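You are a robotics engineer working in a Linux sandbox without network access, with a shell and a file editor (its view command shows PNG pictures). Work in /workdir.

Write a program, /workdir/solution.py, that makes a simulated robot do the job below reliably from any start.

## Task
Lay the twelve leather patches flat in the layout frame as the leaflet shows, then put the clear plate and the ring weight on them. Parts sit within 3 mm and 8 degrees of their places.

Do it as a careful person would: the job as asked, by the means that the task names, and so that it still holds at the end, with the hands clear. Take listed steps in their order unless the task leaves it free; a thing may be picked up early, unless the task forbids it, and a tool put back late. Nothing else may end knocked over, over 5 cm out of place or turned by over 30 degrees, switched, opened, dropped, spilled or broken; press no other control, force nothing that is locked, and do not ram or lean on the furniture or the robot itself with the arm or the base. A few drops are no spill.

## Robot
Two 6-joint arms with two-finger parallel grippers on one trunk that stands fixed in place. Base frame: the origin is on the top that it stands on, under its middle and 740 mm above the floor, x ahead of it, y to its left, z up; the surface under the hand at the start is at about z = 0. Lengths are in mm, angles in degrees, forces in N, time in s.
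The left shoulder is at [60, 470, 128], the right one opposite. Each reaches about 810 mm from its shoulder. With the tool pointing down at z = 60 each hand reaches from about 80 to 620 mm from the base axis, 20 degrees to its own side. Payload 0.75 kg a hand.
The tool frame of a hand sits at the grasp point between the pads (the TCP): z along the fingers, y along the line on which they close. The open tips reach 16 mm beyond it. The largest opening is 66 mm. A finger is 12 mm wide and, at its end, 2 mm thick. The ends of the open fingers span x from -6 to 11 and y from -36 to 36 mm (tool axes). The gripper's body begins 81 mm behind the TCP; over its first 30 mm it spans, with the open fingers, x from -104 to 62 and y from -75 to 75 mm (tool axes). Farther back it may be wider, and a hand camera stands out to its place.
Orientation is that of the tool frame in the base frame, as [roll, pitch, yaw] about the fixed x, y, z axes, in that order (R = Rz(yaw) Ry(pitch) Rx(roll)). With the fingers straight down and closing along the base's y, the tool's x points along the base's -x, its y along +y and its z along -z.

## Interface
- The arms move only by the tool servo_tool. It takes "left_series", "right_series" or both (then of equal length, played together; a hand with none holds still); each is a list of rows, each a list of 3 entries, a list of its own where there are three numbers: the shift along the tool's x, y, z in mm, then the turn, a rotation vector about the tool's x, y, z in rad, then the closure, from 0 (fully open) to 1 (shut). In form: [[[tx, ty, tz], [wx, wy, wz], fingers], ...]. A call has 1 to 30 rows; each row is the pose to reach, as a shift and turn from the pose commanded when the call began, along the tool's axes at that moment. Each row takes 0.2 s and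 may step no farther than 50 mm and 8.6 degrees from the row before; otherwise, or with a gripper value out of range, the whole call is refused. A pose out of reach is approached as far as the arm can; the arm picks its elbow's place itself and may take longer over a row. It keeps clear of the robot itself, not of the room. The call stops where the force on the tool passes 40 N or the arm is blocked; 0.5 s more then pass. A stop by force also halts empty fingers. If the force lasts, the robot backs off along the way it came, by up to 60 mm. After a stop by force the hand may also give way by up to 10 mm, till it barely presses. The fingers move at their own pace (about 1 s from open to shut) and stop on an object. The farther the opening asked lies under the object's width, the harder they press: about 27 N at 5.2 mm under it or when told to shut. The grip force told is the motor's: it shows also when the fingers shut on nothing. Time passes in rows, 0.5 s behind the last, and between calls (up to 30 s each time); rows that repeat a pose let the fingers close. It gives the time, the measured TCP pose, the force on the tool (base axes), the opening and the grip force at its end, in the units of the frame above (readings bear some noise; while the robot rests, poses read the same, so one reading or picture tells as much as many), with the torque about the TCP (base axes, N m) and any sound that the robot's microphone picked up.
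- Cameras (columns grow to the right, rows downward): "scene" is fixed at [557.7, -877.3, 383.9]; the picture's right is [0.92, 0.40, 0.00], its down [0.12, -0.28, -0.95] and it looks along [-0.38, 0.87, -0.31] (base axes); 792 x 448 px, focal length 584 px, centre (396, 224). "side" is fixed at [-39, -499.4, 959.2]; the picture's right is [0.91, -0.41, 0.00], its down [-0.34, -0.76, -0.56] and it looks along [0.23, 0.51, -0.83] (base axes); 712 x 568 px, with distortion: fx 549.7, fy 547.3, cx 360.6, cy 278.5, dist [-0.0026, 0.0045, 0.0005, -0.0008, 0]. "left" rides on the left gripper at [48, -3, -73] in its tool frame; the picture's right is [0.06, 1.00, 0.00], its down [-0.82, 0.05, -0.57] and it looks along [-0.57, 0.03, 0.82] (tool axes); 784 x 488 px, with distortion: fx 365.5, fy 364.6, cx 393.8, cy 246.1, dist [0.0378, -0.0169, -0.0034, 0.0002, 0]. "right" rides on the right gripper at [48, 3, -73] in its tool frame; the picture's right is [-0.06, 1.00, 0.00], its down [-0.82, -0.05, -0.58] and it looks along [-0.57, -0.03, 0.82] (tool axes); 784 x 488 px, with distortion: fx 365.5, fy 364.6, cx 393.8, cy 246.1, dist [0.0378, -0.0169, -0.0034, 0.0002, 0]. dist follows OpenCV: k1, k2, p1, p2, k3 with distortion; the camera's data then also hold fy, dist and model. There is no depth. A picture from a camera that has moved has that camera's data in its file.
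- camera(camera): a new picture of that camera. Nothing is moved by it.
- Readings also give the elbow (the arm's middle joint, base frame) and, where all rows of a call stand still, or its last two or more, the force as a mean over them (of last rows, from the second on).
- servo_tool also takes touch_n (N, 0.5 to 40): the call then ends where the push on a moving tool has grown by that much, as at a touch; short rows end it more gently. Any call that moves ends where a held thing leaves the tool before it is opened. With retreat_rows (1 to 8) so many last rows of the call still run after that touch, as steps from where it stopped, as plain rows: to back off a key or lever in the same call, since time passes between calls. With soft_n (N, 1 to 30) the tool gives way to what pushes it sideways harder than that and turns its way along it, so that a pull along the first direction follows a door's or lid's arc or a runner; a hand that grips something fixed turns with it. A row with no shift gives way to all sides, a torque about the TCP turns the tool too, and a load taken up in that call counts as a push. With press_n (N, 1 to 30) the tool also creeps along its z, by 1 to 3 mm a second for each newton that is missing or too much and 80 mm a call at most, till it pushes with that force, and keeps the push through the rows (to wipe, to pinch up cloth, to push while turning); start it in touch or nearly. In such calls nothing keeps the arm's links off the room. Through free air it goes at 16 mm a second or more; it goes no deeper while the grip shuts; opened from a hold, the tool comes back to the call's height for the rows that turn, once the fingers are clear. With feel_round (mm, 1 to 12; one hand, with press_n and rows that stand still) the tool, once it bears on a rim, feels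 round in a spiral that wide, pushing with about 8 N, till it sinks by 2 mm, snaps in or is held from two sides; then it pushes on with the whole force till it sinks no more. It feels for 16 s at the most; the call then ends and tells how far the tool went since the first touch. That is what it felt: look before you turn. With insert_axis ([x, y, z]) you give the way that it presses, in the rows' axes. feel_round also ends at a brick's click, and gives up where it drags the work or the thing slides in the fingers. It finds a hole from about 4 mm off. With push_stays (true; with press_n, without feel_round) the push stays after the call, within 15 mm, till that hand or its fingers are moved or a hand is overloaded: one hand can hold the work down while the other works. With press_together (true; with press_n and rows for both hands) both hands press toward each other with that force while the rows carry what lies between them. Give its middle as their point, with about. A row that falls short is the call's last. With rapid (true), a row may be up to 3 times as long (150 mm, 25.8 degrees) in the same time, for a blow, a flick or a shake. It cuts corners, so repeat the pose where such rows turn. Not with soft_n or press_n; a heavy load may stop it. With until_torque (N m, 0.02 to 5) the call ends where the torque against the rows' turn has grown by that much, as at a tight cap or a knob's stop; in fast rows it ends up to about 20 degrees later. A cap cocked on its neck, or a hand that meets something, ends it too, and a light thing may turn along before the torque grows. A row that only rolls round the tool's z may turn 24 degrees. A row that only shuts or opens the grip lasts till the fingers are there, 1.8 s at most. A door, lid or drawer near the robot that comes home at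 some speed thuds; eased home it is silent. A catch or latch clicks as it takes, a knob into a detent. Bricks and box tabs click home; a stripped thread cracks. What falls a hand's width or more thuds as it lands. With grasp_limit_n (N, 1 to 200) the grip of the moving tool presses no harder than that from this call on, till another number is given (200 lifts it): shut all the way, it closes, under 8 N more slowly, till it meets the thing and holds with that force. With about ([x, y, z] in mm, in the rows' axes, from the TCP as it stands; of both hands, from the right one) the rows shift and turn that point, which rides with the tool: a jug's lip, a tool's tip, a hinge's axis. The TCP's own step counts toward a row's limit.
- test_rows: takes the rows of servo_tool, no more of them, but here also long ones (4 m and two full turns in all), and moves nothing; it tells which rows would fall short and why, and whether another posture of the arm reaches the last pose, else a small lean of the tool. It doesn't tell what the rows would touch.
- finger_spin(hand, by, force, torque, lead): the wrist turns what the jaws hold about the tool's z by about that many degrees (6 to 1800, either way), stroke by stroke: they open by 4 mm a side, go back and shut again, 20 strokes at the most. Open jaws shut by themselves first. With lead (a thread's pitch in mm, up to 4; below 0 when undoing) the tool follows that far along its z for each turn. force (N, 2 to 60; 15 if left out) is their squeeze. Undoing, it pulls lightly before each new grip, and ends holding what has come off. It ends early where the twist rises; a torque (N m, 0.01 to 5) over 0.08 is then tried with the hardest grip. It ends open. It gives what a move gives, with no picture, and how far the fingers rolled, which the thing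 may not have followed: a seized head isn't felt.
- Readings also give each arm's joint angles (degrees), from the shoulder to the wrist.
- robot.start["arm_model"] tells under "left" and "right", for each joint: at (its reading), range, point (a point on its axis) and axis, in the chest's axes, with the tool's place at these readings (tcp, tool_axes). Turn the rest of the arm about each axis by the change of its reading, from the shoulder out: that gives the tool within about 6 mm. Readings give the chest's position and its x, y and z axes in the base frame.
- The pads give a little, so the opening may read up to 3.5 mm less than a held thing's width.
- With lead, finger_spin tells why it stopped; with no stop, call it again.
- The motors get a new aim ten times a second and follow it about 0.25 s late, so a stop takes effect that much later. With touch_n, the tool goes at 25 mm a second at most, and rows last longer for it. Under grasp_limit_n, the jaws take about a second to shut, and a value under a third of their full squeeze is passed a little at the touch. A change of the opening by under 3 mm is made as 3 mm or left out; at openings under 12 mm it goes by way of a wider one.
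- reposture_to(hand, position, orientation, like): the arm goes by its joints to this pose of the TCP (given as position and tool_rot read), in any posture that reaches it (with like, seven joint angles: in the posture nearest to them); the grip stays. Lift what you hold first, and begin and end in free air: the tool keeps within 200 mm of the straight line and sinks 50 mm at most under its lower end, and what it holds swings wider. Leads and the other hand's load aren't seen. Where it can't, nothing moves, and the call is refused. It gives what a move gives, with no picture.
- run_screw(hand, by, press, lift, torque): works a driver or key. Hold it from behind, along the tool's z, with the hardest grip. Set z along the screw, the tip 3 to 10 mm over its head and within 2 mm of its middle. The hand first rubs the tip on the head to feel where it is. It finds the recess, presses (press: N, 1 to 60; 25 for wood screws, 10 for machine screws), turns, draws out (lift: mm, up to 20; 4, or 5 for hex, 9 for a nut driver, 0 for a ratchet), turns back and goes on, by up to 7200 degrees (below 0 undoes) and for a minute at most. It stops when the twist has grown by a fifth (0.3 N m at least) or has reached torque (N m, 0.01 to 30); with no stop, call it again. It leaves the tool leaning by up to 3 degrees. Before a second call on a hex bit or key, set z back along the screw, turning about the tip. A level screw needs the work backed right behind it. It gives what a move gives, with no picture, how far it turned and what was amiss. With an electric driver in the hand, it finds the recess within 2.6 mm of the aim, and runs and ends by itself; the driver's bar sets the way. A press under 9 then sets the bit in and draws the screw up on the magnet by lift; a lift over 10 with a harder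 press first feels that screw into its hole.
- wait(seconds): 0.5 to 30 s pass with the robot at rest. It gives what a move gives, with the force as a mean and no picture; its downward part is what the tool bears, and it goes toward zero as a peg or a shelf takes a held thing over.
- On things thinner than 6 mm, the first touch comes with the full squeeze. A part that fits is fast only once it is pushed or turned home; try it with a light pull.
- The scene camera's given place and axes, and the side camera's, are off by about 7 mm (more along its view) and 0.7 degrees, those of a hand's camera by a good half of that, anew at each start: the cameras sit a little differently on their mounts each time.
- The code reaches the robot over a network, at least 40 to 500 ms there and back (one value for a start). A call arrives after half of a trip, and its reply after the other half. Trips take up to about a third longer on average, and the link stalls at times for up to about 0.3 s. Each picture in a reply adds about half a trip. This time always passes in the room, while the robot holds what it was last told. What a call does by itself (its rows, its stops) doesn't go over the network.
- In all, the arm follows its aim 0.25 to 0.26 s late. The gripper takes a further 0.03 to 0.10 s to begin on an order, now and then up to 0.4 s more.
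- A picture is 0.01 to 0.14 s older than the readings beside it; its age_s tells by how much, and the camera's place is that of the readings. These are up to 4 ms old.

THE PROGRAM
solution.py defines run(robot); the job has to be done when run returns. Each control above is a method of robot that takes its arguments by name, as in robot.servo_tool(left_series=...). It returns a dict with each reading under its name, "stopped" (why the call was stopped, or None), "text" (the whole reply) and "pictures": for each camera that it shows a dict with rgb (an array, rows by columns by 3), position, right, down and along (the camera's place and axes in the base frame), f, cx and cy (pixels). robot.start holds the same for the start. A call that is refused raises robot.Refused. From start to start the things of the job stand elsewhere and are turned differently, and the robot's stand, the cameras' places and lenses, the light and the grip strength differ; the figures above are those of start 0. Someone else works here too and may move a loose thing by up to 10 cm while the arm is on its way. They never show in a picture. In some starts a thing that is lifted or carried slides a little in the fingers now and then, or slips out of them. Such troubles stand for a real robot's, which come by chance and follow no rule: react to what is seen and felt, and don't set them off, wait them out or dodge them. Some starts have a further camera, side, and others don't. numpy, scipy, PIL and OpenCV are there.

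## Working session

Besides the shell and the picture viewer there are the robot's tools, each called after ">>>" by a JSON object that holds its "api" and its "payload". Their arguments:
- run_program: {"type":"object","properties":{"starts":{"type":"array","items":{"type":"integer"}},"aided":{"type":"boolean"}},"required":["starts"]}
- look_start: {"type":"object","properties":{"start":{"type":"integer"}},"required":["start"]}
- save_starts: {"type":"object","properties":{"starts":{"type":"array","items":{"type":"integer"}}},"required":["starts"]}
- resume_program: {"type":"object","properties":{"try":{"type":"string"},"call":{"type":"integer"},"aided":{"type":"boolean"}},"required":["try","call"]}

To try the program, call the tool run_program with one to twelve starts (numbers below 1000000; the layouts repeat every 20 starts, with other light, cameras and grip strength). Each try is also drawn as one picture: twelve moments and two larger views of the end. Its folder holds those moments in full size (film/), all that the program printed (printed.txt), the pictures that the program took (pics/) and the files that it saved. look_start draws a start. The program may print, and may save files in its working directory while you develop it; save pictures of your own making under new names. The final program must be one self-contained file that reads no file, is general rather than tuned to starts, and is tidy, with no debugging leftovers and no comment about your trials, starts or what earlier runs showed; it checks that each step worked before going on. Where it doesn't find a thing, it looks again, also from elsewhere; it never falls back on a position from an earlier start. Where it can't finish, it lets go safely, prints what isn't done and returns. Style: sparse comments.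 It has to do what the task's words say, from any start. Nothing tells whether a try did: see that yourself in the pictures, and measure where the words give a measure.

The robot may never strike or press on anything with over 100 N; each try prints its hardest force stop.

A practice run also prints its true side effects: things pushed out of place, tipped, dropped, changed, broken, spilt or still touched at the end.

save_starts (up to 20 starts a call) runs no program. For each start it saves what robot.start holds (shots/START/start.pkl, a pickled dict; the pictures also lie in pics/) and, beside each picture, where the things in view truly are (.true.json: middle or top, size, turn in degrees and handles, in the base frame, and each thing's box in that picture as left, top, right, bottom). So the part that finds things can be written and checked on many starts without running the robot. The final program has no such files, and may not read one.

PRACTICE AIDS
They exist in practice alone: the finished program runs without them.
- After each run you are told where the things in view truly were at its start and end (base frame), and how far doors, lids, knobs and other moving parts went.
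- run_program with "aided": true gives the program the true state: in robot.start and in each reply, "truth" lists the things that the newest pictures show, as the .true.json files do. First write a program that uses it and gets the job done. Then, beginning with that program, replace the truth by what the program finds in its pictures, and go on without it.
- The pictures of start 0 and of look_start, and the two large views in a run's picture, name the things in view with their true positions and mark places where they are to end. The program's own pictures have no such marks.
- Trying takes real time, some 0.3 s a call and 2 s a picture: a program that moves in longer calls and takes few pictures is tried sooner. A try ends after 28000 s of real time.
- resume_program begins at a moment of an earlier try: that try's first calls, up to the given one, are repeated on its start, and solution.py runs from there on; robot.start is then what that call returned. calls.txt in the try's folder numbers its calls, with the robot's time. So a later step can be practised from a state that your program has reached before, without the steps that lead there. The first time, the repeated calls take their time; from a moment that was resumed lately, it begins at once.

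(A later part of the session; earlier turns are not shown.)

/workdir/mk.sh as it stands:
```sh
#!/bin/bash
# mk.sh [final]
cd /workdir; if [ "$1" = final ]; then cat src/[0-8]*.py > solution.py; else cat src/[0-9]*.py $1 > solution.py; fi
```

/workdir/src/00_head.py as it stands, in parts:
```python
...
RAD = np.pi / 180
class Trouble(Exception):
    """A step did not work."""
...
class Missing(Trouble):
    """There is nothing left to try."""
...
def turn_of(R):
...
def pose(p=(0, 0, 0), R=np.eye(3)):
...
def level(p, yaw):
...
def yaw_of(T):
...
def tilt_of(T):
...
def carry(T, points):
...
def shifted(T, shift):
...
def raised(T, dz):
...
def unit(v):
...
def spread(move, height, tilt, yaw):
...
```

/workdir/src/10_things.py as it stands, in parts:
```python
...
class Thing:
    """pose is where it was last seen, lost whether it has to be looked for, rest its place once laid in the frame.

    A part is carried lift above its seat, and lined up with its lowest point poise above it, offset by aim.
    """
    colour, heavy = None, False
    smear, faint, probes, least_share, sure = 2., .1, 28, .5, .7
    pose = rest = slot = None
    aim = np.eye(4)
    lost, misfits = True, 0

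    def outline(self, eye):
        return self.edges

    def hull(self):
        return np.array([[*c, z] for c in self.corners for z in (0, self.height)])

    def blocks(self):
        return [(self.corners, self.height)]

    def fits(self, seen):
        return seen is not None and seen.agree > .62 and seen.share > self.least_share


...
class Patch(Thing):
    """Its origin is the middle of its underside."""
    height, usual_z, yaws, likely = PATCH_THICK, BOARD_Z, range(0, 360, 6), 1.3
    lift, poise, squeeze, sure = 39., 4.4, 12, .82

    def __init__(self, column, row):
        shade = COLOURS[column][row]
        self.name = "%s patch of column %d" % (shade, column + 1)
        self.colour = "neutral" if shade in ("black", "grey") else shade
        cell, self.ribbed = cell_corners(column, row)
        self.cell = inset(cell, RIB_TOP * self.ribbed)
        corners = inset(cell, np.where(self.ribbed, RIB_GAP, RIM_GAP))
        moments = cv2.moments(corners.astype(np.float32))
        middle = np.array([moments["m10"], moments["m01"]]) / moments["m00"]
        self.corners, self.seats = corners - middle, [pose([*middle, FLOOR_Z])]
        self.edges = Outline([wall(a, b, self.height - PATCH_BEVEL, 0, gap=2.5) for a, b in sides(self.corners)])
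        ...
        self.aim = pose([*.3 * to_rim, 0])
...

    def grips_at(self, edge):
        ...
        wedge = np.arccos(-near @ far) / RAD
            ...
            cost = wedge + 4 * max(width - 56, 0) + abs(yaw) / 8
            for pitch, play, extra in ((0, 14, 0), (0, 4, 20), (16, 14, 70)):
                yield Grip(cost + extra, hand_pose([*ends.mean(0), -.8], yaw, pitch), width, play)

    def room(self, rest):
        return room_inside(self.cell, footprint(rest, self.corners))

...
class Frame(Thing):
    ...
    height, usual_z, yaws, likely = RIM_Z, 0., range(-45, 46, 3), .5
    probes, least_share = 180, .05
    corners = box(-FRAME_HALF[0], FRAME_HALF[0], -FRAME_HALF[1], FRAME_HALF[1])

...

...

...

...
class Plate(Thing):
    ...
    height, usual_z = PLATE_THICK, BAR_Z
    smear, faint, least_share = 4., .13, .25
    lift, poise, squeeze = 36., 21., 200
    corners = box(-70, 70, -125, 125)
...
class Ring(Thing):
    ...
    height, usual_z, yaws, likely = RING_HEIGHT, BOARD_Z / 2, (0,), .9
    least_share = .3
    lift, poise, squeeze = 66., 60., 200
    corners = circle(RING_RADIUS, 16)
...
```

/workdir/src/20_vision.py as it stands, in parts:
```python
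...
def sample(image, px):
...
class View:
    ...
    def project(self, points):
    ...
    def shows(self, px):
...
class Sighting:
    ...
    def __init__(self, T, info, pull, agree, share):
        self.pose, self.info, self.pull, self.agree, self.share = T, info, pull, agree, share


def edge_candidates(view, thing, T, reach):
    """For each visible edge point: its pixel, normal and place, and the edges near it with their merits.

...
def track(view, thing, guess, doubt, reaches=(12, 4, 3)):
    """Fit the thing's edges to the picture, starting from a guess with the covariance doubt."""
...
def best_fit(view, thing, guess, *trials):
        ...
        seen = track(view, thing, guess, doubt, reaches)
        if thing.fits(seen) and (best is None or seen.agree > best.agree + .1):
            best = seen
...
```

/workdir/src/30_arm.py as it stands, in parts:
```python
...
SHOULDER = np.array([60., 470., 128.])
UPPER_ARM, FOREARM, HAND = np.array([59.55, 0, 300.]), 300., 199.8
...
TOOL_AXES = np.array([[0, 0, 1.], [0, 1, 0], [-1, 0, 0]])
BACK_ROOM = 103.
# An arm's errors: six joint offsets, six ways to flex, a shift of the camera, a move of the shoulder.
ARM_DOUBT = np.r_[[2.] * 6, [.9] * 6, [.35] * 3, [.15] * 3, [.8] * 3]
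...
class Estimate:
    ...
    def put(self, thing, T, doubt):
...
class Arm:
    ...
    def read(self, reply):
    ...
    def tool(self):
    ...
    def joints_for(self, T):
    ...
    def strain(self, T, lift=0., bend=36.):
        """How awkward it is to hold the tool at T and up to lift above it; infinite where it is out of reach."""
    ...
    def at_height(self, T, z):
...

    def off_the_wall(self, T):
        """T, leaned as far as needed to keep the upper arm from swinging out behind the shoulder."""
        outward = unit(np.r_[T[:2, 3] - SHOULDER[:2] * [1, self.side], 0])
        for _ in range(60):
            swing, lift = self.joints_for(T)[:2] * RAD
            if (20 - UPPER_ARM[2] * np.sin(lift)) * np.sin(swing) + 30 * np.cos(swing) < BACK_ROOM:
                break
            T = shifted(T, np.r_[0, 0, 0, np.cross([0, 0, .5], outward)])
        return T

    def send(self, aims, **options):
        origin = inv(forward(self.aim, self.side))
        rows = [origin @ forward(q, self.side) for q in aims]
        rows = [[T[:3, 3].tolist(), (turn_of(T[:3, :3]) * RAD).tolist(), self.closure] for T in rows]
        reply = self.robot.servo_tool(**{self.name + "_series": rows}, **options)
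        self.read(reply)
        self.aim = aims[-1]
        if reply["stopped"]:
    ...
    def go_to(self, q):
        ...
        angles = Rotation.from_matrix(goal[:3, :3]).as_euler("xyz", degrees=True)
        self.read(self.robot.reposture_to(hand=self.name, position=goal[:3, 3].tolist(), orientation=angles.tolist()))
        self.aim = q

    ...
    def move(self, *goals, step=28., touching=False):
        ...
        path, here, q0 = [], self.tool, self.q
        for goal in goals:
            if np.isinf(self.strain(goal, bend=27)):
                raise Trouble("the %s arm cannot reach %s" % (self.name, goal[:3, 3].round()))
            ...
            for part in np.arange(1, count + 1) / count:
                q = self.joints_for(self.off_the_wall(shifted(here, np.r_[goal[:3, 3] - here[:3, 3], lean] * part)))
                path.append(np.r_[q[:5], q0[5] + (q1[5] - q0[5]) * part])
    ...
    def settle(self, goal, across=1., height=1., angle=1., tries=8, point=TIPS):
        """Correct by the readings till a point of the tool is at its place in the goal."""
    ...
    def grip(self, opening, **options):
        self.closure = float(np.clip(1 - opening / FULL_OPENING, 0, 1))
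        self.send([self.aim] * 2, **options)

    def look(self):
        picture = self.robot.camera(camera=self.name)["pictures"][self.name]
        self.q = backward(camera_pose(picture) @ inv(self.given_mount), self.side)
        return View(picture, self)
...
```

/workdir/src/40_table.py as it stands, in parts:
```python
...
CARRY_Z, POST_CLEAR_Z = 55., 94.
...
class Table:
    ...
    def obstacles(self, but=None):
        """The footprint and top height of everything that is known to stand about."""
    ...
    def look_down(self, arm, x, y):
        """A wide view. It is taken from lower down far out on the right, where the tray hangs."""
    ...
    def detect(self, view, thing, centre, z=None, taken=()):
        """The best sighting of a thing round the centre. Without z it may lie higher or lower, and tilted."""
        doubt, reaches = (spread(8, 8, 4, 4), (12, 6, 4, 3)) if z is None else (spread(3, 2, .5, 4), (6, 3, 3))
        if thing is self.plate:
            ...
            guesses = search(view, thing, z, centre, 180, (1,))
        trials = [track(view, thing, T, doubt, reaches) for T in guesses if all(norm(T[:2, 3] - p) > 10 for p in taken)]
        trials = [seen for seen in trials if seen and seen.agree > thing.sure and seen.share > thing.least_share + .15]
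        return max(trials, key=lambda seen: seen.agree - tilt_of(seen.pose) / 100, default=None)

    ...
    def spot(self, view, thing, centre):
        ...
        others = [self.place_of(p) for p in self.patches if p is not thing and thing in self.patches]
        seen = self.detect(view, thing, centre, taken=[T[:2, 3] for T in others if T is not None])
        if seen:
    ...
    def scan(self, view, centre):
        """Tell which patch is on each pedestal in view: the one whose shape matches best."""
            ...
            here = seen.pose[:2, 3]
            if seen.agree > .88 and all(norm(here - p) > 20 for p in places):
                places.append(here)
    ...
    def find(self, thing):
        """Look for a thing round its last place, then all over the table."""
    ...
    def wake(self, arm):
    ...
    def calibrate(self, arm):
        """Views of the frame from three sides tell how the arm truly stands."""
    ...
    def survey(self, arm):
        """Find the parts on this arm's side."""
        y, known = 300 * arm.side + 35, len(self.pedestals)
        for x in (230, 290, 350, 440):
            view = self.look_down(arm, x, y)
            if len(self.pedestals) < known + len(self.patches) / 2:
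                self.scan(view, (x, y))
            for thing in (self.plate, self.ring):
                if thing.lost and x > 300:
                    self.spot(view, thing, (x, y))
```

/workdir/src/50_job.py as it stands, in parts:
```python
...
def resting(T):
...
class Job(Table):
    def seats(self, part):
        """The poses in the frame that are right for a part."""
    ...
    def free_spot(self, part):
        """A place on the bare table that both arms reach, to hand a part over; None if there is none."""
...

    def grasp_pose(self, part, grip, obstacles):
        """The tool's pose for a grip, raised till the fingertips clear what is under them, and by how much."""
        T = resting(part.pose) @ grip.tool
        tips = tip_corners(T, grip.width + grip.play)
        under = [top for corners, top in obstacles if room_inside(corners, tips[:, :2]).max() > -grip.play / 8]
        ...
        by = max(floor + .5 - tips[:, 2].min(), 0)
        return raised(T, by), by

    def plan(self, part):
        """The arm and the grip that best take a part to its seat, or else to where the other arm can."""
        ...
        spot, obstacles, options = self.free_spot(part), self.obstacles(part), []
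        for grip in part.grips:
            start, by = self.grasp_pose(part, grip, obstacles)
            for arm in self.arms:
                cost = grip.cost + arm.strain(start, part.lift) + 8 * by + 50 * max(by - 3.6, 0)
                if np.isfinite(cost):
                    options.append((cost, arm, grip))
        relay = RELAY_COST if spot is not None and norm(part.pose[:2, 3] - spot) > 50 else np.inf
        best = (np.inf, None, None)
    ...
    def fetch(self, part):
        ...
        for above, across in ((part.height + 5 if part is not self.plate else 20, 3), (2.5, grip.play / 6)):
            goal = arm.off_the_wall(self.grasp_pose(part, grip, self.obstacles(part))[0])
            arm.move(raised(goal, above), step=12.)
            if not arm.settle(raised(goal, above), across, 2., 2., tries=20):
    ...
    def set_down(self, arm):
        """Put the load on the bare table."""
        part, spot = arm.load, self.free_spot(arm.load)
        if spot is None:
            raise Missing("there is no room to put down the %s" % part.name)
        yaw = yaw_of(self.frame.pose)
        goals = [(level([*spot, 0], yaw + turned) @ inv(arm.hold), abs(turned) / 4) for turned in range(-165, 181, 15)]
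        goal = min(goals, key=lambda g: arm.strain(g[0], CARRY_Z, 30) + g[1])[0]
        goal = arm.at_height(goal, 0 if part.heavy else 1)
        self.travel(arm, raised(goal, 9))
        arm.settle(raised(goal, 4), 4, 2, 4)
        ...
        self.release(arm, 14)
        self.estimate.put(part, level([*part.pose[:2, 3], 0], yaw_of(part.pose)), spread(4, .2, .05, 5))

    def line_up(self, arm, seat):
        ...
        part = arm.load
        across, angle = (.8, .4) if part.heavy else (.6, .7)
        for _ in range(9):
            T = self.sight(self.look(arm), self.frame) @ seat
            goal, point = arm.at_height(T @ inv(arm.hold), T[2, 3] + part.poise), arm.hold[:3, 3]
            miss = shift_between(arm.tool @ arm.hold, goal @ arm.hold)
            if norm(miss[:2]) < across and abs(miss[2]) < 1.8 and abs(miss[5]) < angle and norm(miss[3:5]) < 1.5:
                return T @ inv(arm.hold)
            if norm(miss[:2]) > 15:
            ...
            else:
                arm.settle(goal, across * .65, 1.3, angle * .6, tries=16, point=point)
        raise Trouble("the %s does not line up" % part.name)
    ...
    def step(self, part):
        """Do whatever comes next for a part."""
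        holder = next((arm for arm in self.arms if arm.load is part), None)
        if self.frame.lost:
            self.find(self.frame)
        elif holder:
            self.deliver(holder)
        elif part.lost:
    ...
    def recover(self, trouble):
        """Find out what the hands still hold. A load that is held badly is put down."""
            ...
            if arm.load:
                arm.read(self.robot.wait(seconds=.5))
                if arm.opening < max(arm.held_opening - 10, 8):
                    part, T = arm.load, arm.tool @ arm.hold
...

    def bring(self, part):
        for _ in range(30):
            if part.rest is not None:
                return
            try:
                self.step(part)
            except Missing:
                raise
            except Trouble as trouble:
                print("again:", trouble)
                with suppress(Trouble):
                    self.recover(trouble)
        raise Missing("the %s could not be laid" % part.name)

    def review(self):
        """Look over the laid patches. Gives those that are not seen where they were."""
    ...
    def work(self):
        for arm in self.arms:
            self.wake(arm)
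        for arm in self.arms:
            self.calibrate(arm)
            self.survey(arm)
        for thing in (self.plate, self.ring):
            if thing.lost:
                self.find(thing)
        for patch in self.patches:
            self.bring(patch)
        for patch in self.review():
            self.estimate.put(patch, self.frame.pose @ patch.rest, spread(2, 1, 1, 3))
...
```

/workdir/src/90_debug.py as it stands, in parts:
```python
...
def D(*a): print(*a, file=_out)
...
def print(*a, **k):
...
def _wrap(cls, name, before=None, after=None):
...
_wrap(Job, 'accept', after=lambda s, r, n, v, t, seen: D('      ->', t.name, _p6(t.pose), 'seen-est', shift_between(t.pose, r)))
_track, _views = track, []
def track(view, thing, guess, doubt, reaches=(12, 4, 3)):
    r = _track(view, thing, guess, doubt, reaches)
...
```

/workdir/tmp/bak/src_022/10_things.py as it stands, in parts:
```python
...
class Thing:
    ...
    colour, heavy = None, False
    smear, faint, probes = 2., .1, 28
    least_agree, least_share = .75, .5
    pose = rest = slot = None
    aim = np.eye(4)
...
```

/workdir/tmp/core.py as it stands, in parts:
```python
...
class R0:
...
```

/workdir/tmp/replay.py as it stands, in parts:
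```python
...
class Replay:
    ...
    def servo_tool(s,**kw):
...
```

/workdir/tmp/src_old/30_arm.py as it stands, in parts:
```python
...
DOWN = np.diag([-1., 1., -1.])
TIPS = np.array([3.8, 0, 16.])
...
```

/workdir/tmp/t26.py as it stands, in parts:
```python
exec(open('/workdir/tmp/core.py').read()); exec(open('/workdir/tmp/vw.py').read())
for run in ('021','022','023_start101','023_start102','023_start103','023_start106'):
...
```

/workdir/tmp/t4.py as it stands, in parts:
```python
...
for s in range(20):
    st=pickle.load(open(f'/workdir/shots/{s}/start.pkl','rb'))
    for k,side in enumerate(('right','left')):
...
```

View /workdir/tmp/a.jpg

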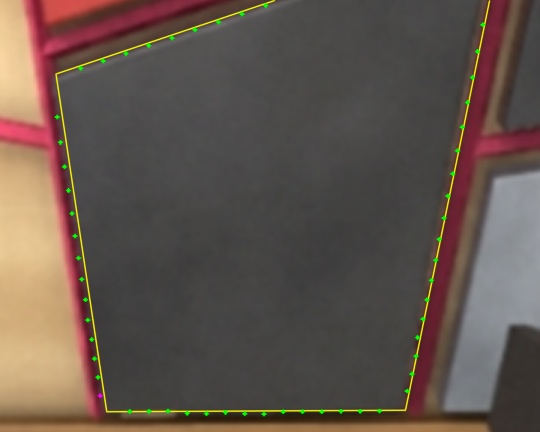

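```bash
cd /workdir && cp -r src tmp/bak/src_023 && cat > tmp/ed.py <<'E'
def ed(f,*pairs):
    f='/workdir/src/'+f; s=open(f).read()
    for a,b in zip(pairs[::2],pairs[1::2]):
        assert s.count(a)==1,(f,s.count(a),a[:70])
        s=s.replace(a,b)
    open(f,'w').write(s)
E
python3 - <<'E'
exec(open('/workdir/tmp/ed.py').read())
ed('10_things.py',
'''    smear, faint, probes, least_share, sure = 2., .1, 28, .5, .7
''','''    smear, faint, probes = 2., .1, 28
    to_follow, to_find = (.62, .5), (.7, .65)
''',
'''    A part is carried lift above its seat, and lined up with its lowest point poise above it, offset by aim.
''','''    A part is carried lift above its seat, and lined up with its lowest point poise above it, offset by aim.
    to_follow and to_find are the least agreement and share of a sighting.
''',
'''    def fits(self, seen):
        return seen is not None and seen.agree > .62 and seen.share > self.least_share
''','''    def plausible(self, view, T):
        return True
''',
'''    lift, poise, squeeze, sure = 39., 4.4, 12, .82
''','''    to_follow, to_find = (.66, .5), (.82, .65)
    lift, poise, squeeze = 39., 4.4, 12
''',
'''        self.colour = "neutral" if shade in ("black", "grey") else shade
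''','''        self.colour = "neutral" if shade in ("black", "grey") else shade
        self.lightness = {"black": (0, .53), "grey": (.44, 9)}.get(shade, (0, 9))
''',
'''            for pitch, play, extra in ((0, 14, 0), (0, 4, 20), (16, 14, 70)):
''','''            for pitch, play, extra in ((0, 14, 0), (0, 4, 20), (-8, 14, 16), (-16, 14, 32), (-24, 14, 48), (16, 14, 70)):
''',
'''    def room(self, rest):
''','''    def plausible(self, view, T):
        """Whether what is seen at T is as light as this patch, and at a height where it could lie."""
        px = view.project(carry(T, np.c_[np.vstack([self.corners * .6, self.corners * .2]), [self.height] * 8]))
        light = np.median(sample(view.rgb, px[None])[0, view.shows(px), 1]) if view.shows(px).any() else -1
        return self.lightness[0] < light < self.lightness[1] and -4.5 < T[2, 3] < 32

    def room(self, rest):
''',
'''    probes, least_share = 180, .05
''','''    probes, to_follow, to_find = 180, (.62, .05), (.7, .2)
''',
'''    smear, faint, least_share = 4., .13, .25
''','''    smear, faint, to_follow, to_find = 4., .13, (.62, .12), (.7, .35)
''',
'''    least_share = .3
''','''    to_follow, to_find = (.58, .3), (.7, .45)
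''')
ed('20_vision.py',
'''        self.pose, self.info, self.pull, self.agree, self.share = T, info, pull, agree, share
''','''        self.pose, self.info, self.pull, self.agree, self.share = T, info, pull, agree, share

    def beats(self, agree, share):
        return self.agree > agree and self.share > share
''',
'''        if thing.fits(seen) and (best''','''        if seen and seen.beats(*thing.to_follow) and (best''')
ed('30_arm.py',
'''BACK_ROOM = 103.
''','''BACK_ROOM, ELBOW_STOP = 103., 147.5
''',
'''    def off_the_wall(self, T):
        """T, leaned as far as needed to keep the upper arm from swinging out behind the shoulder."""
        outward = unit(np.r_[T[:2, 3] - SHOULDER[:2] * [1, self.side], 0])
        for _ in range(60):
            swing, lift = self.joints_for(T)[:2] * RAD
            if (20 - UPPER_ARM[2] * np.sin(lift)) * np.sin(swing) + 30 * np.cos(swing) < BACK_ROOM:
                break
            T = shifted(T, np.r_[0, 0, 0, np.cross([0, 0, .5], outward)])
        return T

    def send(self, aims, **options):
''','''    def eased(self, T):
        """T, leaned out about the fingertips till the elbow is off its stop and clear of the wall behind."""
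        outward = unit(np.r_[T[:2, 3] - SHOULDER[:2] * [1, self.side], 0])
        for _ in range(70):
            swing, lift, elbow = self.joints_for(T)[:3] * RAD
            behind = (20 - UPPER_ARM[2] * np.sin(lift)) * np.sin(swing) + 30 * np.cos(swing)
            if behind < BACK_ROOM and elbow < ELBOW_STOP * RAD:
                break
            T = shifted(T @ pose(TIPS), np.r_[0, 0, 0, np.cross([0, 0, .5], outward)]) @ pose(-TIPS)
        return T

    def call(self, control, **arguments):
        try:
            reply = getattr(self.robot, control)(**arguments)
        except self.robot.Refused as refusal:
            raise Trouble("%s arm: %s" % (self.name, refusal)) from None
        self.read(reply)
        return reply

    def send(self, aims, **options):
''',
'''        reply = self.robot.servo_tool(**{self.name + "_series": rows}, **options)
        self.read(reply)
''','''        reply = self.call("servo_tool", **{self.name + "_series": rows}, **options)
''',
'''        self.read(self.robot.reposture_to(hand=self.name, position=goal[:3, 3].tolist(), orientation=angles.tolist()))
''','''        self.call("reposture_to", hand=self.name, position=goal[:3, 3].tolist(), orientation=angles.tolist())
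''',
'''        for goal in goals:
            if np.isinf''','''        for goal in map(self.eased, goals):
            if np.isinf''',
'''self.off_the_wall(shifted(here''','''self.eased(shifted(here''',
'''        self.send([self.aim] * 2, **options)
''','''        try:
            self.send([self.aim] * 2, **options)
        except Trouble:
            self.send([self.aim] * 2, **options)
''')
ed('40_table.py',
'''        """The best sighting of a thing round the centre. Without z it may lie higher or lower, and tilted."""
''','''        """The best sighting of a thing round the centre, but not at the taken poses.

        Without z it may lie higher or lower, and tilted.
        """
''',
'''        trials = [track(view, thing, T, doubt, reaches) for T in guesses if all(norm(T[:2, 3] - p) > 10 for p in taken)]
        trials = [seen for seen in trials if seen and seen.agree > thing.sure and seen.share > thing.least_share + .15]
''','''        guesses = [T for T in guesses if all(norm(view.project(T[:3, 3]) - view.project(P[:3, 3])) > 16 for P in taken)]
        trials = [track(view, thing, T, doubt, reaches) for T in guesses]
        trials = [seen for seen in trials if seen and seen.beats(*thing.to_find) and thing.plausible(view, seen.pose)]
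''',
'''taken=[T[:2, 3] for T in others if T is not None])''','''taken=[T for T in others if T is not None])''',
'''            if seen.agree > .88 and all(''','''            if seen.beats(.88, .75) and all(''',
'''        y, known = 300 * arm.side + 35, len(self.pedestals)
        for x in (230, 290, 350, 440):
            view = self.look_down(arm, x, y)
            if len(self.pedestals) < known + len(self.patches) / 2:
                self.scan(view, (x, y))
            for thing in (self.plate, self.ring):
                if thing.lost and x > 300:
                    self.spot(view, thing, (x, y))
''','''        middle = 300 * arm.side + 33
        for y in middle + arm.side * np.array([-88, 0, 88]):
            self.scan(self.look_down(arm, 220, y), (260, y))
        for x in (350, 440):
            view = self.look_down(arm, x, middle)
            for thing in (self.plate, self.ring):
                if thing.lost:
                    self.spot(view, thing, (x, middle))
''')
ed('50_job.py',
'''    def grasp_pose(self, part, grip, obstacles):
        """The tool's pose for a grip, raised till the fingertips clear what is under them, and by how much."""
        T = resting(part.pose) @ grip.tool
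        tips''','''    def grasp_pose(self, arm, part, grip, obstacles):
        """The tool's pose for a grip, raised till the fingertips clear what is under them, and how awkward it is."""
        wanted = resting(part.pose) @ grip.tool
        T = arm.eased(wanted)
        tips''',
'''        return raised(T, by), by
''','''        lean = abs(turn_of((inv(wanted) @ T)[:3, :3]))
        return raised(T, by), 8 * by + 50 * max(by - 3.6, 0) + 12 * lean[0] + 3 * lean[1]
''',
'''        for grip in part.grips:
            start, by = self.grasp_pose(part, grip, obstacles)
            for arm in self.arms:
                cost = grip.cost + arm.strain(start, part.lift) + 8 * by + 50 * max(by - 3.6, 0)
''','''        for arm in self.arms:
            for grip in part.grips:
                start, cost = self.grasp_pose(arm, part, grip, obstacles)
                cost += grip.cost + arm.strain(start, part.lift)
''',
'''            goal = arm.off_the_wall(self.grasp_pose(part, grip, self.obstacles(part))[0])
''','''            goal = self.grasp_pose(arm, part, grip, self.obstacles(part))[0]
''',
'''        """Put the load on the bare table."""
        part, spot = arm.load, self.free_spot(arm.load)
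        if spot is None:
            raise Missing("there is no room to put down the %s" % part.name)
        yaw = yaw_of(self.frame.pose)
        goals = [(level([*spot, 0], yaw + turned) @ inv(arm.hold), abs(turned) / 4) for turned in range(-165, 181, 15)]
        goal = min(goals, key=lambda g: arm.strain(g[0], CARRY_Z, 30) + g[1])[0]
        goal = arm.at_height(goal, 0 if part.heavy else 1)
''','''        """Put the load on the bare table, or else back where it was taken from."""
        part, spot = arm.load, self.free_spot(arm.load)
        place = resting(part.pose)
        if spot is not None:
            places = [(level([*spot, 0], yaw_of(self.frame.pose) + by), abs(by) / 4) for by in range(-165, 181, 15)]
            place = min(places, key=lambda p: arm.strain(p[0] @ inv(arm.hold), CARRY_Z, 30) + p[1])[0]
        goal = arm.at_height(place @ inv(arm.hold), place[2, 3] + (0 if part.heavy else 1))
''',
'''        self.estimate.put(part, level([*part.pose[:2, 3], 0], yaw_of(part.pose)), spread(4, .2, .05, 5))
''','''        self.estimate.put(part, level([*part.pose[:2, 3], place[2, 3]], yaw_of(part.pose)), spread(4, .2, .05, 5))
''',
'''        across, angle = (.8, .4) if part.heavy else (.6, .7)
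        for _ in range(9):
''','''        across, angle = (.9, .4) if part.heavy else (.7, .9)
        for slack in np.linspace(1, 1.7, 9):
''',
'''            if norm(miss[:2]) < across and abs(miss[2]) < 1.8 and abs(miss[5]) < angle and norm(miss[3:5]) < 1.5:
''','''            if max(norm(miss[:2]) / across, abs(miss[2]) / 1.8, abs(miss[5]) / angle, norm(miss[3:5]) / 1.5) < slack:
''',
'''arm.settle(goal, across * .65, 1.3''','''arm.settle(goal, across * .6, 1.3''',
'''        if self.frame.lost:
            self.find(self.frame)
        elif holder:
''','''        if holder:
''',
'''                arm.read(self.robot.wait(seconds=.5))
''','''                arm.call("wait", seconds=.5)
''',
'''    def bring(self, part):
        for _ in range(30):
            if part.rest is not None:
                return
            try:
                self.step(part)
            except Missing:
                raise
            except Trouble as trouble:
                print("again:", trouble)
                with suppress(Trouble):
                    self.recover(trouble)
        raise Missing("the %s could not be laid" % part.name)
''','''    def insist(self, action, *arguments):
        """Repeat an action till it goes through."""
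        for _ in range(8):
            try:
                if self.frame.lost and self.frame.pose is not None:
                    self.find(self.frame)
                return action(*arguments)
            except Missing:
                raise
            except Trouble as trouble:
                reason = str(trouble)
                with suppress(Trouble):
                    self.recover(trouble)
        raise Missing(reason)

    def bring(self, part):
        for _ in range(24):
            if part.rest is not None:
                return
            self.insist(self.step, part)
        raise Missing("the %s could not be laid" % part.name)
''',
'''            self.wake(arm)
        for arm in self.arms:
            self.calibrate(arm)
            self.survey(arm)
        for thing in (self.plate, self.ring):
            if thing.lost:
                self.find(thing)
''','''            self.insist(self.wake, arm)
        for arm in self.arms:
            self.insist(self.calibrate, arm)
            self.insist(self.survey, arm)
        for part in self.parts:
            if part.lost:
                self.insist(self.find, part)
''',
'''in self.review():''','''in self.insist(self.review):''')
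ed('90_debug.py',
'''_track, _views = track, []
''','''_said = {}
def _rec(self, trouble):
    k = str(trouble); _said[k] = _said.get(k, 0) + 1
    if _said[k] < 3: print('again (call %d):' % self.robot.n, k[:150])
    else: D('!! again', k)
_wrap(Job, 'recover', before=_rec)
_track, _views = track, []
''')
E
cat > tmp/t27.py <<'E'
# offline plan on true layouts
exec(open('/workdir/tmp/core.py').read()); import json,sys
for s in map(int,sys.argv[1:]):
    st=pickle.load(open(f'/workdir/shots/{s}/start.pkl','rb')); job=Job(R0(st))
    t=json.load(open(sorted(glob.glob(f'/workdir/shots/{s}/pics/*scene*.true.json'))[0])); t=t.get('things',t) if isinstance(t,dict) else t
    if s==0: print([(x['name'][:7],x['yaw']) for x in t])
    P=[x for x in t if 'leather' in x['name']]; f=[x for x in t if 'frame' in x['name']][0]
    job.estimate.put(job.frame,level([*f['centre'][:2],0],f['yaw']+90),spread(1,1,1,1))
    for p,x in zip(job.patches,P):
        job.estimate.put(p,level([*x['centre'][:2],17],(x['yaw']+90+45)%90-45),spread(1,1,1,1)); job.pedestals.append(p.pose[:2,3])
    out=[]
    for p in job.patches:
        arm,g=job.plan(p); T,c=job.grasp_pose(arm,p,g,job.obstacles(p)); lean=turn_of((inv(p.pose@g.tool)@T)[:3,:3])
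        direct=np.isfinite(arm.strain(job.frame.pose@p.seats[0]@g.tool,p.lift))
        if abs(lean).max()>.1 or tilt_of(g.tool)<179: out.append('%s@%s %s pitch%.0f yaw%.0f w%.0f lean%s %s'%(p.name[:5]+p.name[-1],p.pose[:2,3],arm.name[0],180-tilt_of(g.tool),yaw_of(g.tool@pose(R=DOWN)),g.width,lean[:2].round(1),'' if direct else 'RELAY'))
    print(s,*out,sep='\n    ')
E
python3 tmp/t27.py 0 1 6 12 16
```

```text
[('layout ', -89.0), ('leather', -79.0), ('leather', -104.0), ('leather', -82.0), ('leather', -98.0), ('leather', -73.0), ('leather', -101.0), ('leather', -83.0), ('leather', -81.0), ('leather', -106.0), ('leather', -80.0), ('leather', -91.0), ('leather', -82.0), ('pressin', -92.0), ('ring we', 12.0), ('patch b', -87.0)]
0
    grey 2@[198. 387.] l pitch16 yaw6 w61 lean[-0.  0.] 
    grey 4@[ 202. -402.] r pitch16 yaw4 w48 lean[-0.  0.] 
1
    grey 2@[251. 438.] l pitch0 yaw6 w61 lean[-0.1  1. ] 
6
    grey 2@[203. 436.] l pitch16 yaw6 w61 lean[0. 0.] 
    grey 4@[ 192. -341.] r pitch8 yaw4 w48 lean[0. 0.] 
    red p4@[200. 352.] l pitch8 yaw4 w51 lean[ 0. -0.] 
12
    grey 4@[ 228. -378.] r pitch8 yaw4 w48 lean[0. 0.] 
16
    grey 2@[202. 456.] l pitch16 yaw6 w61 lean[ 0. -0.] 
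    red p4@[196. 372.] l pitch16 yaw4 w51 lean[-0.  0.] RELAY
```

```bash
cd /workdir && ./mk.sh && python3 -m pyflakes solution.py 2>/dev/null | head
```

```text
(no output)
```

>>> {"api": "run_program", "payload": {"starts": [106,116,120,107,108,109]}}

```text
start 106: the program ran to its end; ended at 533 s after 512 calls; force stops 0; side effects: none; picture: runs/024_start106/film.png
truly, at the start (base frame, mm): layout frame middle [240.0, 54.0, 19.0], turned -95.0 degrees; leather patch middle [188.0, -255.0, 19.0], turned -77.0 degrees; leather patch middle [201.0, 261.0, 19.0], turned -103.0 degrees; leather patch middle [259.0, -251.0, 19.0], turned -80.0 degrees; leather patch middle [281.0, 348.0, 19.0], turned -97.0 degrees; leather patch middle [252.0, -163.0, 19.0], turned -71.0 degrees; leather patch middle [203.0, 436.0, 19.0], turned -100.0 degrees; leather patch middle [270.0, -334.0, 19.0], turned -81.0 degrees; leather patch middle [278.0, 264.0, 19.0], turned -80.0 degrees; leather patch middle [278.0, 435.0, 19.0], turned -105.0 degrees; leather patch middle [181.0, -170.0, 19.0], turned -78.0 degrees; leather patch middle [192.0, -341.0, 19.0], turned -89.0 degrees; leather patch middle [200.0, 352.0, 19.0], turned -81.0 degrees; pressing plate middle [403.0, 346.0, 51.0], turned -91.0 degrees; ring weight middle [342.0, -158.0, 25.0], turned -21.0 degrees; patch board middle [303.0, -247.0, 9.0], turned -85.0 degrees
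truly, at the end (base frame, mm): layout frame middle [240.0, 54.0, 19.0], turned -95.0 degrees; leather patch middle [203.0, 134.0, 18.0], turned -95.0 degrees; leather patch middle [246.0, 131.0, 18.0], turned -95.0 degrees; leather patch middle [290.0, 131.0, 18.0], turned -95.0 degrees; leather patch middle [204.0, 84.0, 18.0], turned -95.0 degrees; leather patch middle [247.0, 80.0, 18.0], turned -95.0 degrees; leather patch middle [290.0, 77.0, 18.0], turned -95.0 degrees; leather patch middle [192.0, 31.0, 18.0], turned -96.0 degrees; leather patch middle [232.0, 28.0, 18.0], turned -95.0 degrees; leather patch middle [276.0, 23.0, 18.0], turned -96.0 degrees; leather patch middle [191.0, -22.0, 18.0], turned -94.0 degrees; leather patch middle [236.0, -25.0, 18.0], turned -95.0 degrees; leather patch middle [278.0, -28.0, 18.0], turned -94.0 degrees; pressing plate middle [241.0, 53.0, 51.0], turned -95.0 degrees; ring weight middle [241.0, 53.0, 42.0], turned 1.0 degrees; patch board middle [321.0, 348.0, 11.0], turned -91.0 degrees
again (call 120): the brown patch of column 1 is not where it was
again (call 406): the grey patch of column 1 is not seen in the frame
done
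cpu 31 s, nudges 1

start 116: the program ran to its end; ended at 673 s after 501 calls; force stops 0; side effects: none; picture: runs/024_start116/film.png
truly, at the start (base frame, mm): layout frame middle [285.0, 42.0, 19.0], turned -93.0 degrees; leather patch middle [200.0, -237.0, 19.0], turned -82.0 degrees; leather patch middle [193.0, 282.0, 19.0], turned -106.0 degrees; leather patch middle [271.0, -238.0, 19.0], turned -85.0 degrees; leather patch middle [276.0, 365.0, 19.0], turned -100.0 degrees; leather patch middle [271.0, -151.0, 19.0], turned -76.0 degrees; leather patch middle [202.0, 456.0, 19.0], turned -103.0 degrees; leather patch middle [275.0, -323.0, 19.0], turned -86.0 degrees; leather patch middle [270.0, 281.0, 19.0], turned -83.0 degrees; leather patch middle [277.0, 452.0, 19.0], turned -108.0 degrees; leather patch middle [199.0, -152.0, 19.0], turned -83.0 degrees; leather patch middle [197.0, -323.0, 19.0], turned -94.0 degrees; leather patch middle [196.0, 372.0, 19.0], turned -84.0 degrees; pressing plate middle [398.0, 358.0, 51.0], turned -94.0 degrees; ring weight middle [441.0, -260.0, 25.0], turned -41.0 degrees; patch board middle [316.0, 363.0, 11.0], turned -94.0 degrees
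truly, at the end (base frame, mm): layout frame middle [285.0, 43.0, 19.0], turned -93.0 degrees; leather patch middle [246.0, 124.0, 18.0], turned -93.0 degrees; leather patch middle [288.0, 121.0, 18.0], turned -94.0 degrees; leather patch middle [332.0, 122.0, 18.0], turned -93.0 degrees; leather patch middle [246.0, 72.0, 18.0], turned -93.0 degrees; leather patch middle [291.0, 69.0, 18.0], turned -93.0 degrees; leather patch middle [333.0, 67.0, 18.0], turned -92.0 degrees; leather patch middle [237.0, 20.0, 18.0], turned -93.0 degrees; leather patch middle [278.0, 17.0, 18.0], turned -93.0 degrees; leather patch middle [321.0, 15.0, 18.0], turned -93.0 degrees; leather patch middle [238.0, -35.0, 18.0], turned -93.0 degrees; leather patch middle [282.0, -35.0, 18.0], turned -93.0 degrees; leather patch middle [325.0, -36.0, 18.0], turned -93.0 degrees; pressing plate middle [284.0, 44.0, 51.0], turned -93.0 degrees; ring weight middle [283.0, 44.0, 42.0], turned 0.0 degrees; patch board middle [316.0, 363.0, 11.0], turned -94.0 degrees
again (call 92): the black patch of column 1 is not where it was
done
cpu 51 s, nudges 0

start 120: the program ran to its end; ended at 472 s after 424 calls; force stops 0; side effects: none; picture: runs/024_start120/film.png
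truly, at the start (base frame, mm): layout frame middle [256.0, -7.0, 19.0], turned -89.0 degrees; leather patch middle [201.0, -316.0, 19.0], turned -79.0 degrees; leather patch middle [195.0, 213.0, 19.0], turned -104.0 degrees; leather patch middle [272.0, -314.0, 19.0], turned -82.0 degrees; leather patch middle [276.0, 299.0, 19.0], turned -98.0 degrees; leather patch middle [268.0, -226.0, 19.0], turned -73.0 degrees; leather patch middle [198.0, 387.0, 19.0], turned -101.0 degrees; leather patch middle [281.0, -398.0, 19.0], turned -83.0 degrees; leather patch middle [273.0, 215.0, 19.0], turned -81.0 degrees; leather patch middle [273.0, 386.0, 19.0], turned -106.0 degrees; leather patch middle [196.0, -231.0, 19.0], turned -80.0 degrees; leather patch middle [202.0, -402.0, 19.0], turned -91.0 degrees; leather patch middle [195.0, 303.0, 19.0], turned -82.0 degrees; pressing plate middle [397.0, 296.0, 51.0], turned -92.0 degrees; ring weight middle [424.0, 11.0, 16.0], turned 12.0 degrees; patch board middle [316.0, -312.0, 9.0], turned -87.0 degrees
truly, at the end (base frame, mm): layout frame middle [256.0, -7.0, 19.0], turned -89.0 degrees; leather patch middle [209.0, 69.0, 18.0], turned -89.0 degrees; leather patch middle [252.0, 72.0, 18.0], turned -89.0 degrees; leather patch middle [296.0, 75.0, 18.0], turned -88.0 degrees; leather patch middle [215.0, 19.0, 18.0], turned -89.0 degrees; leather patch middle [259.0, 19.0, 18.0], turned -89.0 degrees; leather patch middle [302.0, 21.0, 18.0], turned -87.0 degrees; leather patch middle [209.0, -35.0, 18.0], turned -89.0 degrees; leather patch middle [251.0, -34.0, 18.0], turned -89.0 degrees; leather patch middle [294.0, -33.0, 18.0], turned -89.0 degrees; leather patch middle [215.0, -89.0, 18.0], turned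 -88.0 degrees; leather patch middle [260.0, -86.0, 18.0], turned -89.0 degrees; leather patch middle [302.0, -84.0, 18.0], turned -89.0 degrees; pressing plate middle [255.0, -8.0, 51.0], turned -89.0 degrees; ring weight middle [256.0, -10.0, 42.0], turned 2.0 degrees; patch board middle [316.0, -312.0, 9.0], turned -87.0 degrees
again (call 397): left arm: stopped in row 4 (left hand): the arm was blocked; the commanded pose is now the measured one
done
cpu 28 s, nudges 0

start 107: the program ran to its end; ended at 681 s after 571 calls; force stops 0; side effects: none; picture: runs/024_start107/film.png
truly, at the start (base frame, mm): layout frame middle [330.0, 50.0, 19.0], turned -97.0 degrees; leather patch middle [247.0, -257.0, 19.0], turned -84.0 degrees; leather patch middle [247.0, 263.0, 19.0], turned -102.0 degrees; leather patch middle [318.0, -261.0, 19.0], turned -87.0 degrees; leather patch middle [325.0, 351.0, 19.0], turned -96.0 degrees; leather patch middle [321.0, -173.0, 19.0], turned -78.0 degrees; leather patch middle [245.0, 438.0, 19.0], turned -99.0 degrees; leather patch middle [319.0, -345.0, 19.0], turned -88.0 degrees; leather patch middle [324.0, 267.0, 19.0], turned -79.0 degrees; leather patch middle [320.0, 438.0, 19.0], turned -104.0 degrees; leather patch middle [250.0, -172.0, 19.0], turned -85.0 degrees; leather patch middle [240.0, -343.0, 19.0], turned -96.0 degrees; leather patch middle [244.0, 353.0, 19.0], turned -80.0 degrees; pressing plate middle [447.0, 352.0, 51.0], turned -90.0 degrees; ring weight middle [438.0, -344.0, 25.0], turned 125.0 degrees; patch board middle [365.0, 352.0, 11.0], turned -90.0 degrees
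truly, at the end (base frame, mm): layout frame middle [330.0, 51.0, 19.0], turned -97.0 degrees; leather patch middle [295.0, 133.0, 18.0], turned -97.0 degrees; leather patch middle [338.0, 130.0, 18.0], turned -98.0 degrees; leather patch middle [382.0, 127.0, 18.0], turned -98.0 degrees; leather patch middle [294.0, 82.0, 18.0], turned -96.0 degrees; leather patch middle [338.0, 75.0, 18.0], turned -97.0 degrees; leather patch middle [380.0, 71.0, 18.0], turned -97.0 degrees; leather patch middle [280.0, 31.0, 18.0], turned -98.0 degrees; leather patch middle [321.0, 26.0, 18.0], turned -97.0 degrees; leather patch middle [364.0, 20.0, 18.0], turned -97.0 degrees; leather patch middle [277.0, -23.0, 18.0], turned -96.0 degrees; leather patch middle [322.0, -27.0, 18.0], turned -97.0 degrees; leather patch middle [365.0, -31.0, 18.0], turned -97.0 degrees; pressing plate middle [330.0, 50.0, 51.0], turned -97.0 degrees; ring weight middle [331.0, 50.0, 42.0], turned 175.0 degrees; patch board middle [365.0, 352.0, 11.0], turned -90.0 degrees
again (call 489): the ring weight does not line up
again (call 543): the ring weight caught on its way down
done
cpu 29 s, nudges 0

start 108: the program ran to its end; ended at 828 s after 797 calls; force stops 0; side effects: none; picture: runs/024_start108/film.png
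truly, at the start (base frame, mm): layout frame middle [291.0, 62.0, 19.0], turned -95.0 degrees; leather patch middle [233.0, -232.0, 19.0], turned -87.0 degrees; leather patch middle [247.0, 263.0, 19.0], turned -102.0 degrees; leather patch middle [303.0, -239.0, 19.0], turned -90.0 degrees; leather patch middle [325.0, 351.0, 19.0], turned -96.0 degrees; leather patch middle [311.0, -152.0, 19.0], turned -81.0 degrees; leather patch middle [245.0, 438.0, 19.0], turned -99.0 degrees; leather patch middle [300.0, -324.0, 19.0], turned -91.0 degrees; leather patch middle [324.0, 267.0, 19.0], turned -79.0 degrees; leather patch middle [320.0, 438.0, 19.0], turned -104.0 degrees; leather patch middle [240.0, -147.0, 19.0], turned -88.0 degrees; leather patch middle [222.0, -317.0, 19.0], turned -99.0 degrees; leather patch middle [244.0, 353.0, 19.0], turned -80.0 degrees; pressing plate middle [447.0, 352.0, 51.0], turned -90.0 degrees; ring weight middle [374.0, -364.0, 25.0], turned -139.0 degrees; patch board middle [365.0, 352.0, 11.0], turned -90.0 degrees
truly, at the end (base frame, mm): layout frame middle [291.0, 57.0, 19.0], turned -95.0 degrees; leather patch middle [254.0, 137.0, 18.0], turned -96.0 degrees; leather patch middle [297.0, 135.0, 18.0], turned -96.0 degrees; leather patch middle [341.0, 134.0, 18.0], turned -95.0 degrees; leather patch middle [254.0, 87.0, 18.0], turned -95.0 degrees; leather patch middle [298.0, 83.0, 18.0], turned -95.0 degrees; leather patch middle [339.0, 80.0, 18.0], turned -95.0 degrees; leather patch middle [242.0, 35.0, 18.0], turned -95.0 degrees; leather patch middle [283.0, 31.0, 18.0], turned -96.0 degrees; leather patch middle [325.0, 28.0, 18.0], turned -95.0 degrees; leather patch middle [240.0, -18.0, 18.0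], turned -95.0 degrees; leather patch middle [285.0, -22.0, 18.0], turned -96.0 degrees; leather patch middle [328.0, -25.0, 18.0], turned -95.0 degrees; pressing plate middle [290.0, 58.0, 51.0], turned -95.0 degrees; ring weight middle [289.0, 58.0, 42.0], turned -98.0 degrees; patch board middle [365.0, 352.0, 11.0], turned -90.0 degrees
again (call 363): the grey patch of column 4 is not seen in the frame
again (call 372): the right hand met something on its way down
again (call 373): the grey patch of column 4 is not seen in the frame
again (call 420): the grip on the grey patch of column 4 is 0 mm wide
again (call 498): the grey patch of column 4 does not line up
again (call 550): the grey patch of column 4 does not line up
again (call 714): the black patch of column 4 is not seen in the frame
done
cpu 37 s, nudges 4

start 109: the program ran to its end; ended at 167 s after 114 calls; force stops 9, the hardest at 52 N; side effects: pw patch0 is still touched; picture: runs/024_start109/film.png
truly, at the start (base frame, mm): layout frame middle [336.0, 72.0, 19.0], turned -90.0 degrees; leather patch middle [234.0, -233.0, 19.0], turned -83.0 degrees; leather patch middle [247.0, 263.0, 19.0], turned -102.0 degrees; leather patch middle [304.0, -236.0, 19.0], turned -86.0 degrees; leather patch middle [325.0, 351.0, 19.0], turned -96.0 degrees; leather patch middle [307.0, -148.0, 19.0], turned -77.0 degrees; leather patch middle [245.0, 438.0, 19.0], turned -99.0 degrees; leather patch middle [307.0, -320.0, 19.0], turned -87.0 degrees; leather patch middle [324.0, 267.0, 19.0], turned -79.0 degrees; leather patch middle [320.0, 438.0, 19.0], turned -104.0 degrees; leather patch middle [235.0, -148.0, 19.0], turned -84.0 degrees; leather patch middle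 [228.0, -319.0, 19.0], turned -95.0 degrees; leather patch middle [244.0, 353.0, 19.0], turned -80.0 degrees; pressing plate middle [447.0, 352.0, 51.0], turned -90.0 degrees; ring weight middle [446.0, -184.0, 25.0], turned 6.0 degrees; patch board middle [365.0, 352.0, 11.0], turned -90.0 degrees
truly, at the end (base frame, mm): layout frame middle [246.0, 57.0, 19.0], turned -90.0 degrees; leather patch middle [171.0, 45.0, 25.0], turned -90.0 degrees; leather patch middle [247.0, 263.0, 19.0], turned -102.0 degrees; leather patch middle [304.0, -236.0, 19.0], turned -86.0 degrees; leather patch middle [325.0, 351.0, 19.0], turned -96.0 degrees; leather patch middle [307.0, -148.0, 19.0], turned -77.0 degrees; leather patch middle [245.0, 438.0, 19.0], turned -99.0 degrees; leather patch middle [307.0, -320.0, 19.0], turned -87.0 degrees; leather patch middle [324.0, 267.0, 19.0], turned -79.0 degrees; leather patch middle [320.0, 438.0, 19.0], turned -104.0 degrees; leather patch middle [235.0, -148.0, 19.0], turned -84.0 degrees; leather patch middle [228.0, -319.0, 19.0], turned -95.0 degrees; leather patch middle [244.0, 353.0, 19.0], turned -80.0 degrees; pressing plate middle [447.0, 352.0, 51.0], turned -90.0 degrees; ring weight middle [446.0, -184.0, 25.0], turned 6.0 degrees; patch board middle [365.0, 352.0, 11.0], turned -90.0 degrees
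again (call 6): the layout frame is not where it was
again (call 60): right arm: stopped in row 1 (right hand): the force on the tool passed its limit at 41 N (the readings are from after the stop); the commanded pose is
again (call 66): right arm: stopped in row 1 (right hand): the force on the tool passed its limit at 45 N (the readings are from after the stop); the commanded pose is
again (call 74): right arm: stopped in row 1 (right hand): the force on the tool passed its limit at 42 N (the readings are from after the stop); the commanded pose is
again (call 80): right arm: stopped in row 1 (right hand): the force on the tool passed its limit at 51 N (the readings are from after the stop); the commanded pose is
again (call 89): right arm: stopped in row 1 (right hand): the force on the tool passed its limit at 40 N (the readings are from after the stop); the commanded pose is
again (call 95): right arm: stopped in row 1 (right hand): the force on the tool passed its limit at 52 N (the readings are from after the stop); the commanded pose is
again (call 100): right arm: stopped in row 5 (right hand): the force on the tool passed its limit at 44 N (the readings are from after the stop); the commanded pose is
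again (call 110): right arm: stopped in row 1 (right hand): the force on the tool passed its limit at 47 N (the readings are from after the stop); the commanded pose is
stopped: right arm: stopped in row 1 (right hand): the force on the tool passed its limit at 47 N (the readings are from after the stop); the commanded pose is now the measured one
not done: black patch of column 1, grey patch of column 1, brown patch of column 1, red patch of column 2, black patch of column 2, grey patch of column 2, brown patch of column 3, red patch of column 3, black patch of column 3, black patch of column 4, grey patch of column 4, red patch of column 4, clear plate, ring weight
cpu 18 s, nudges 0
```

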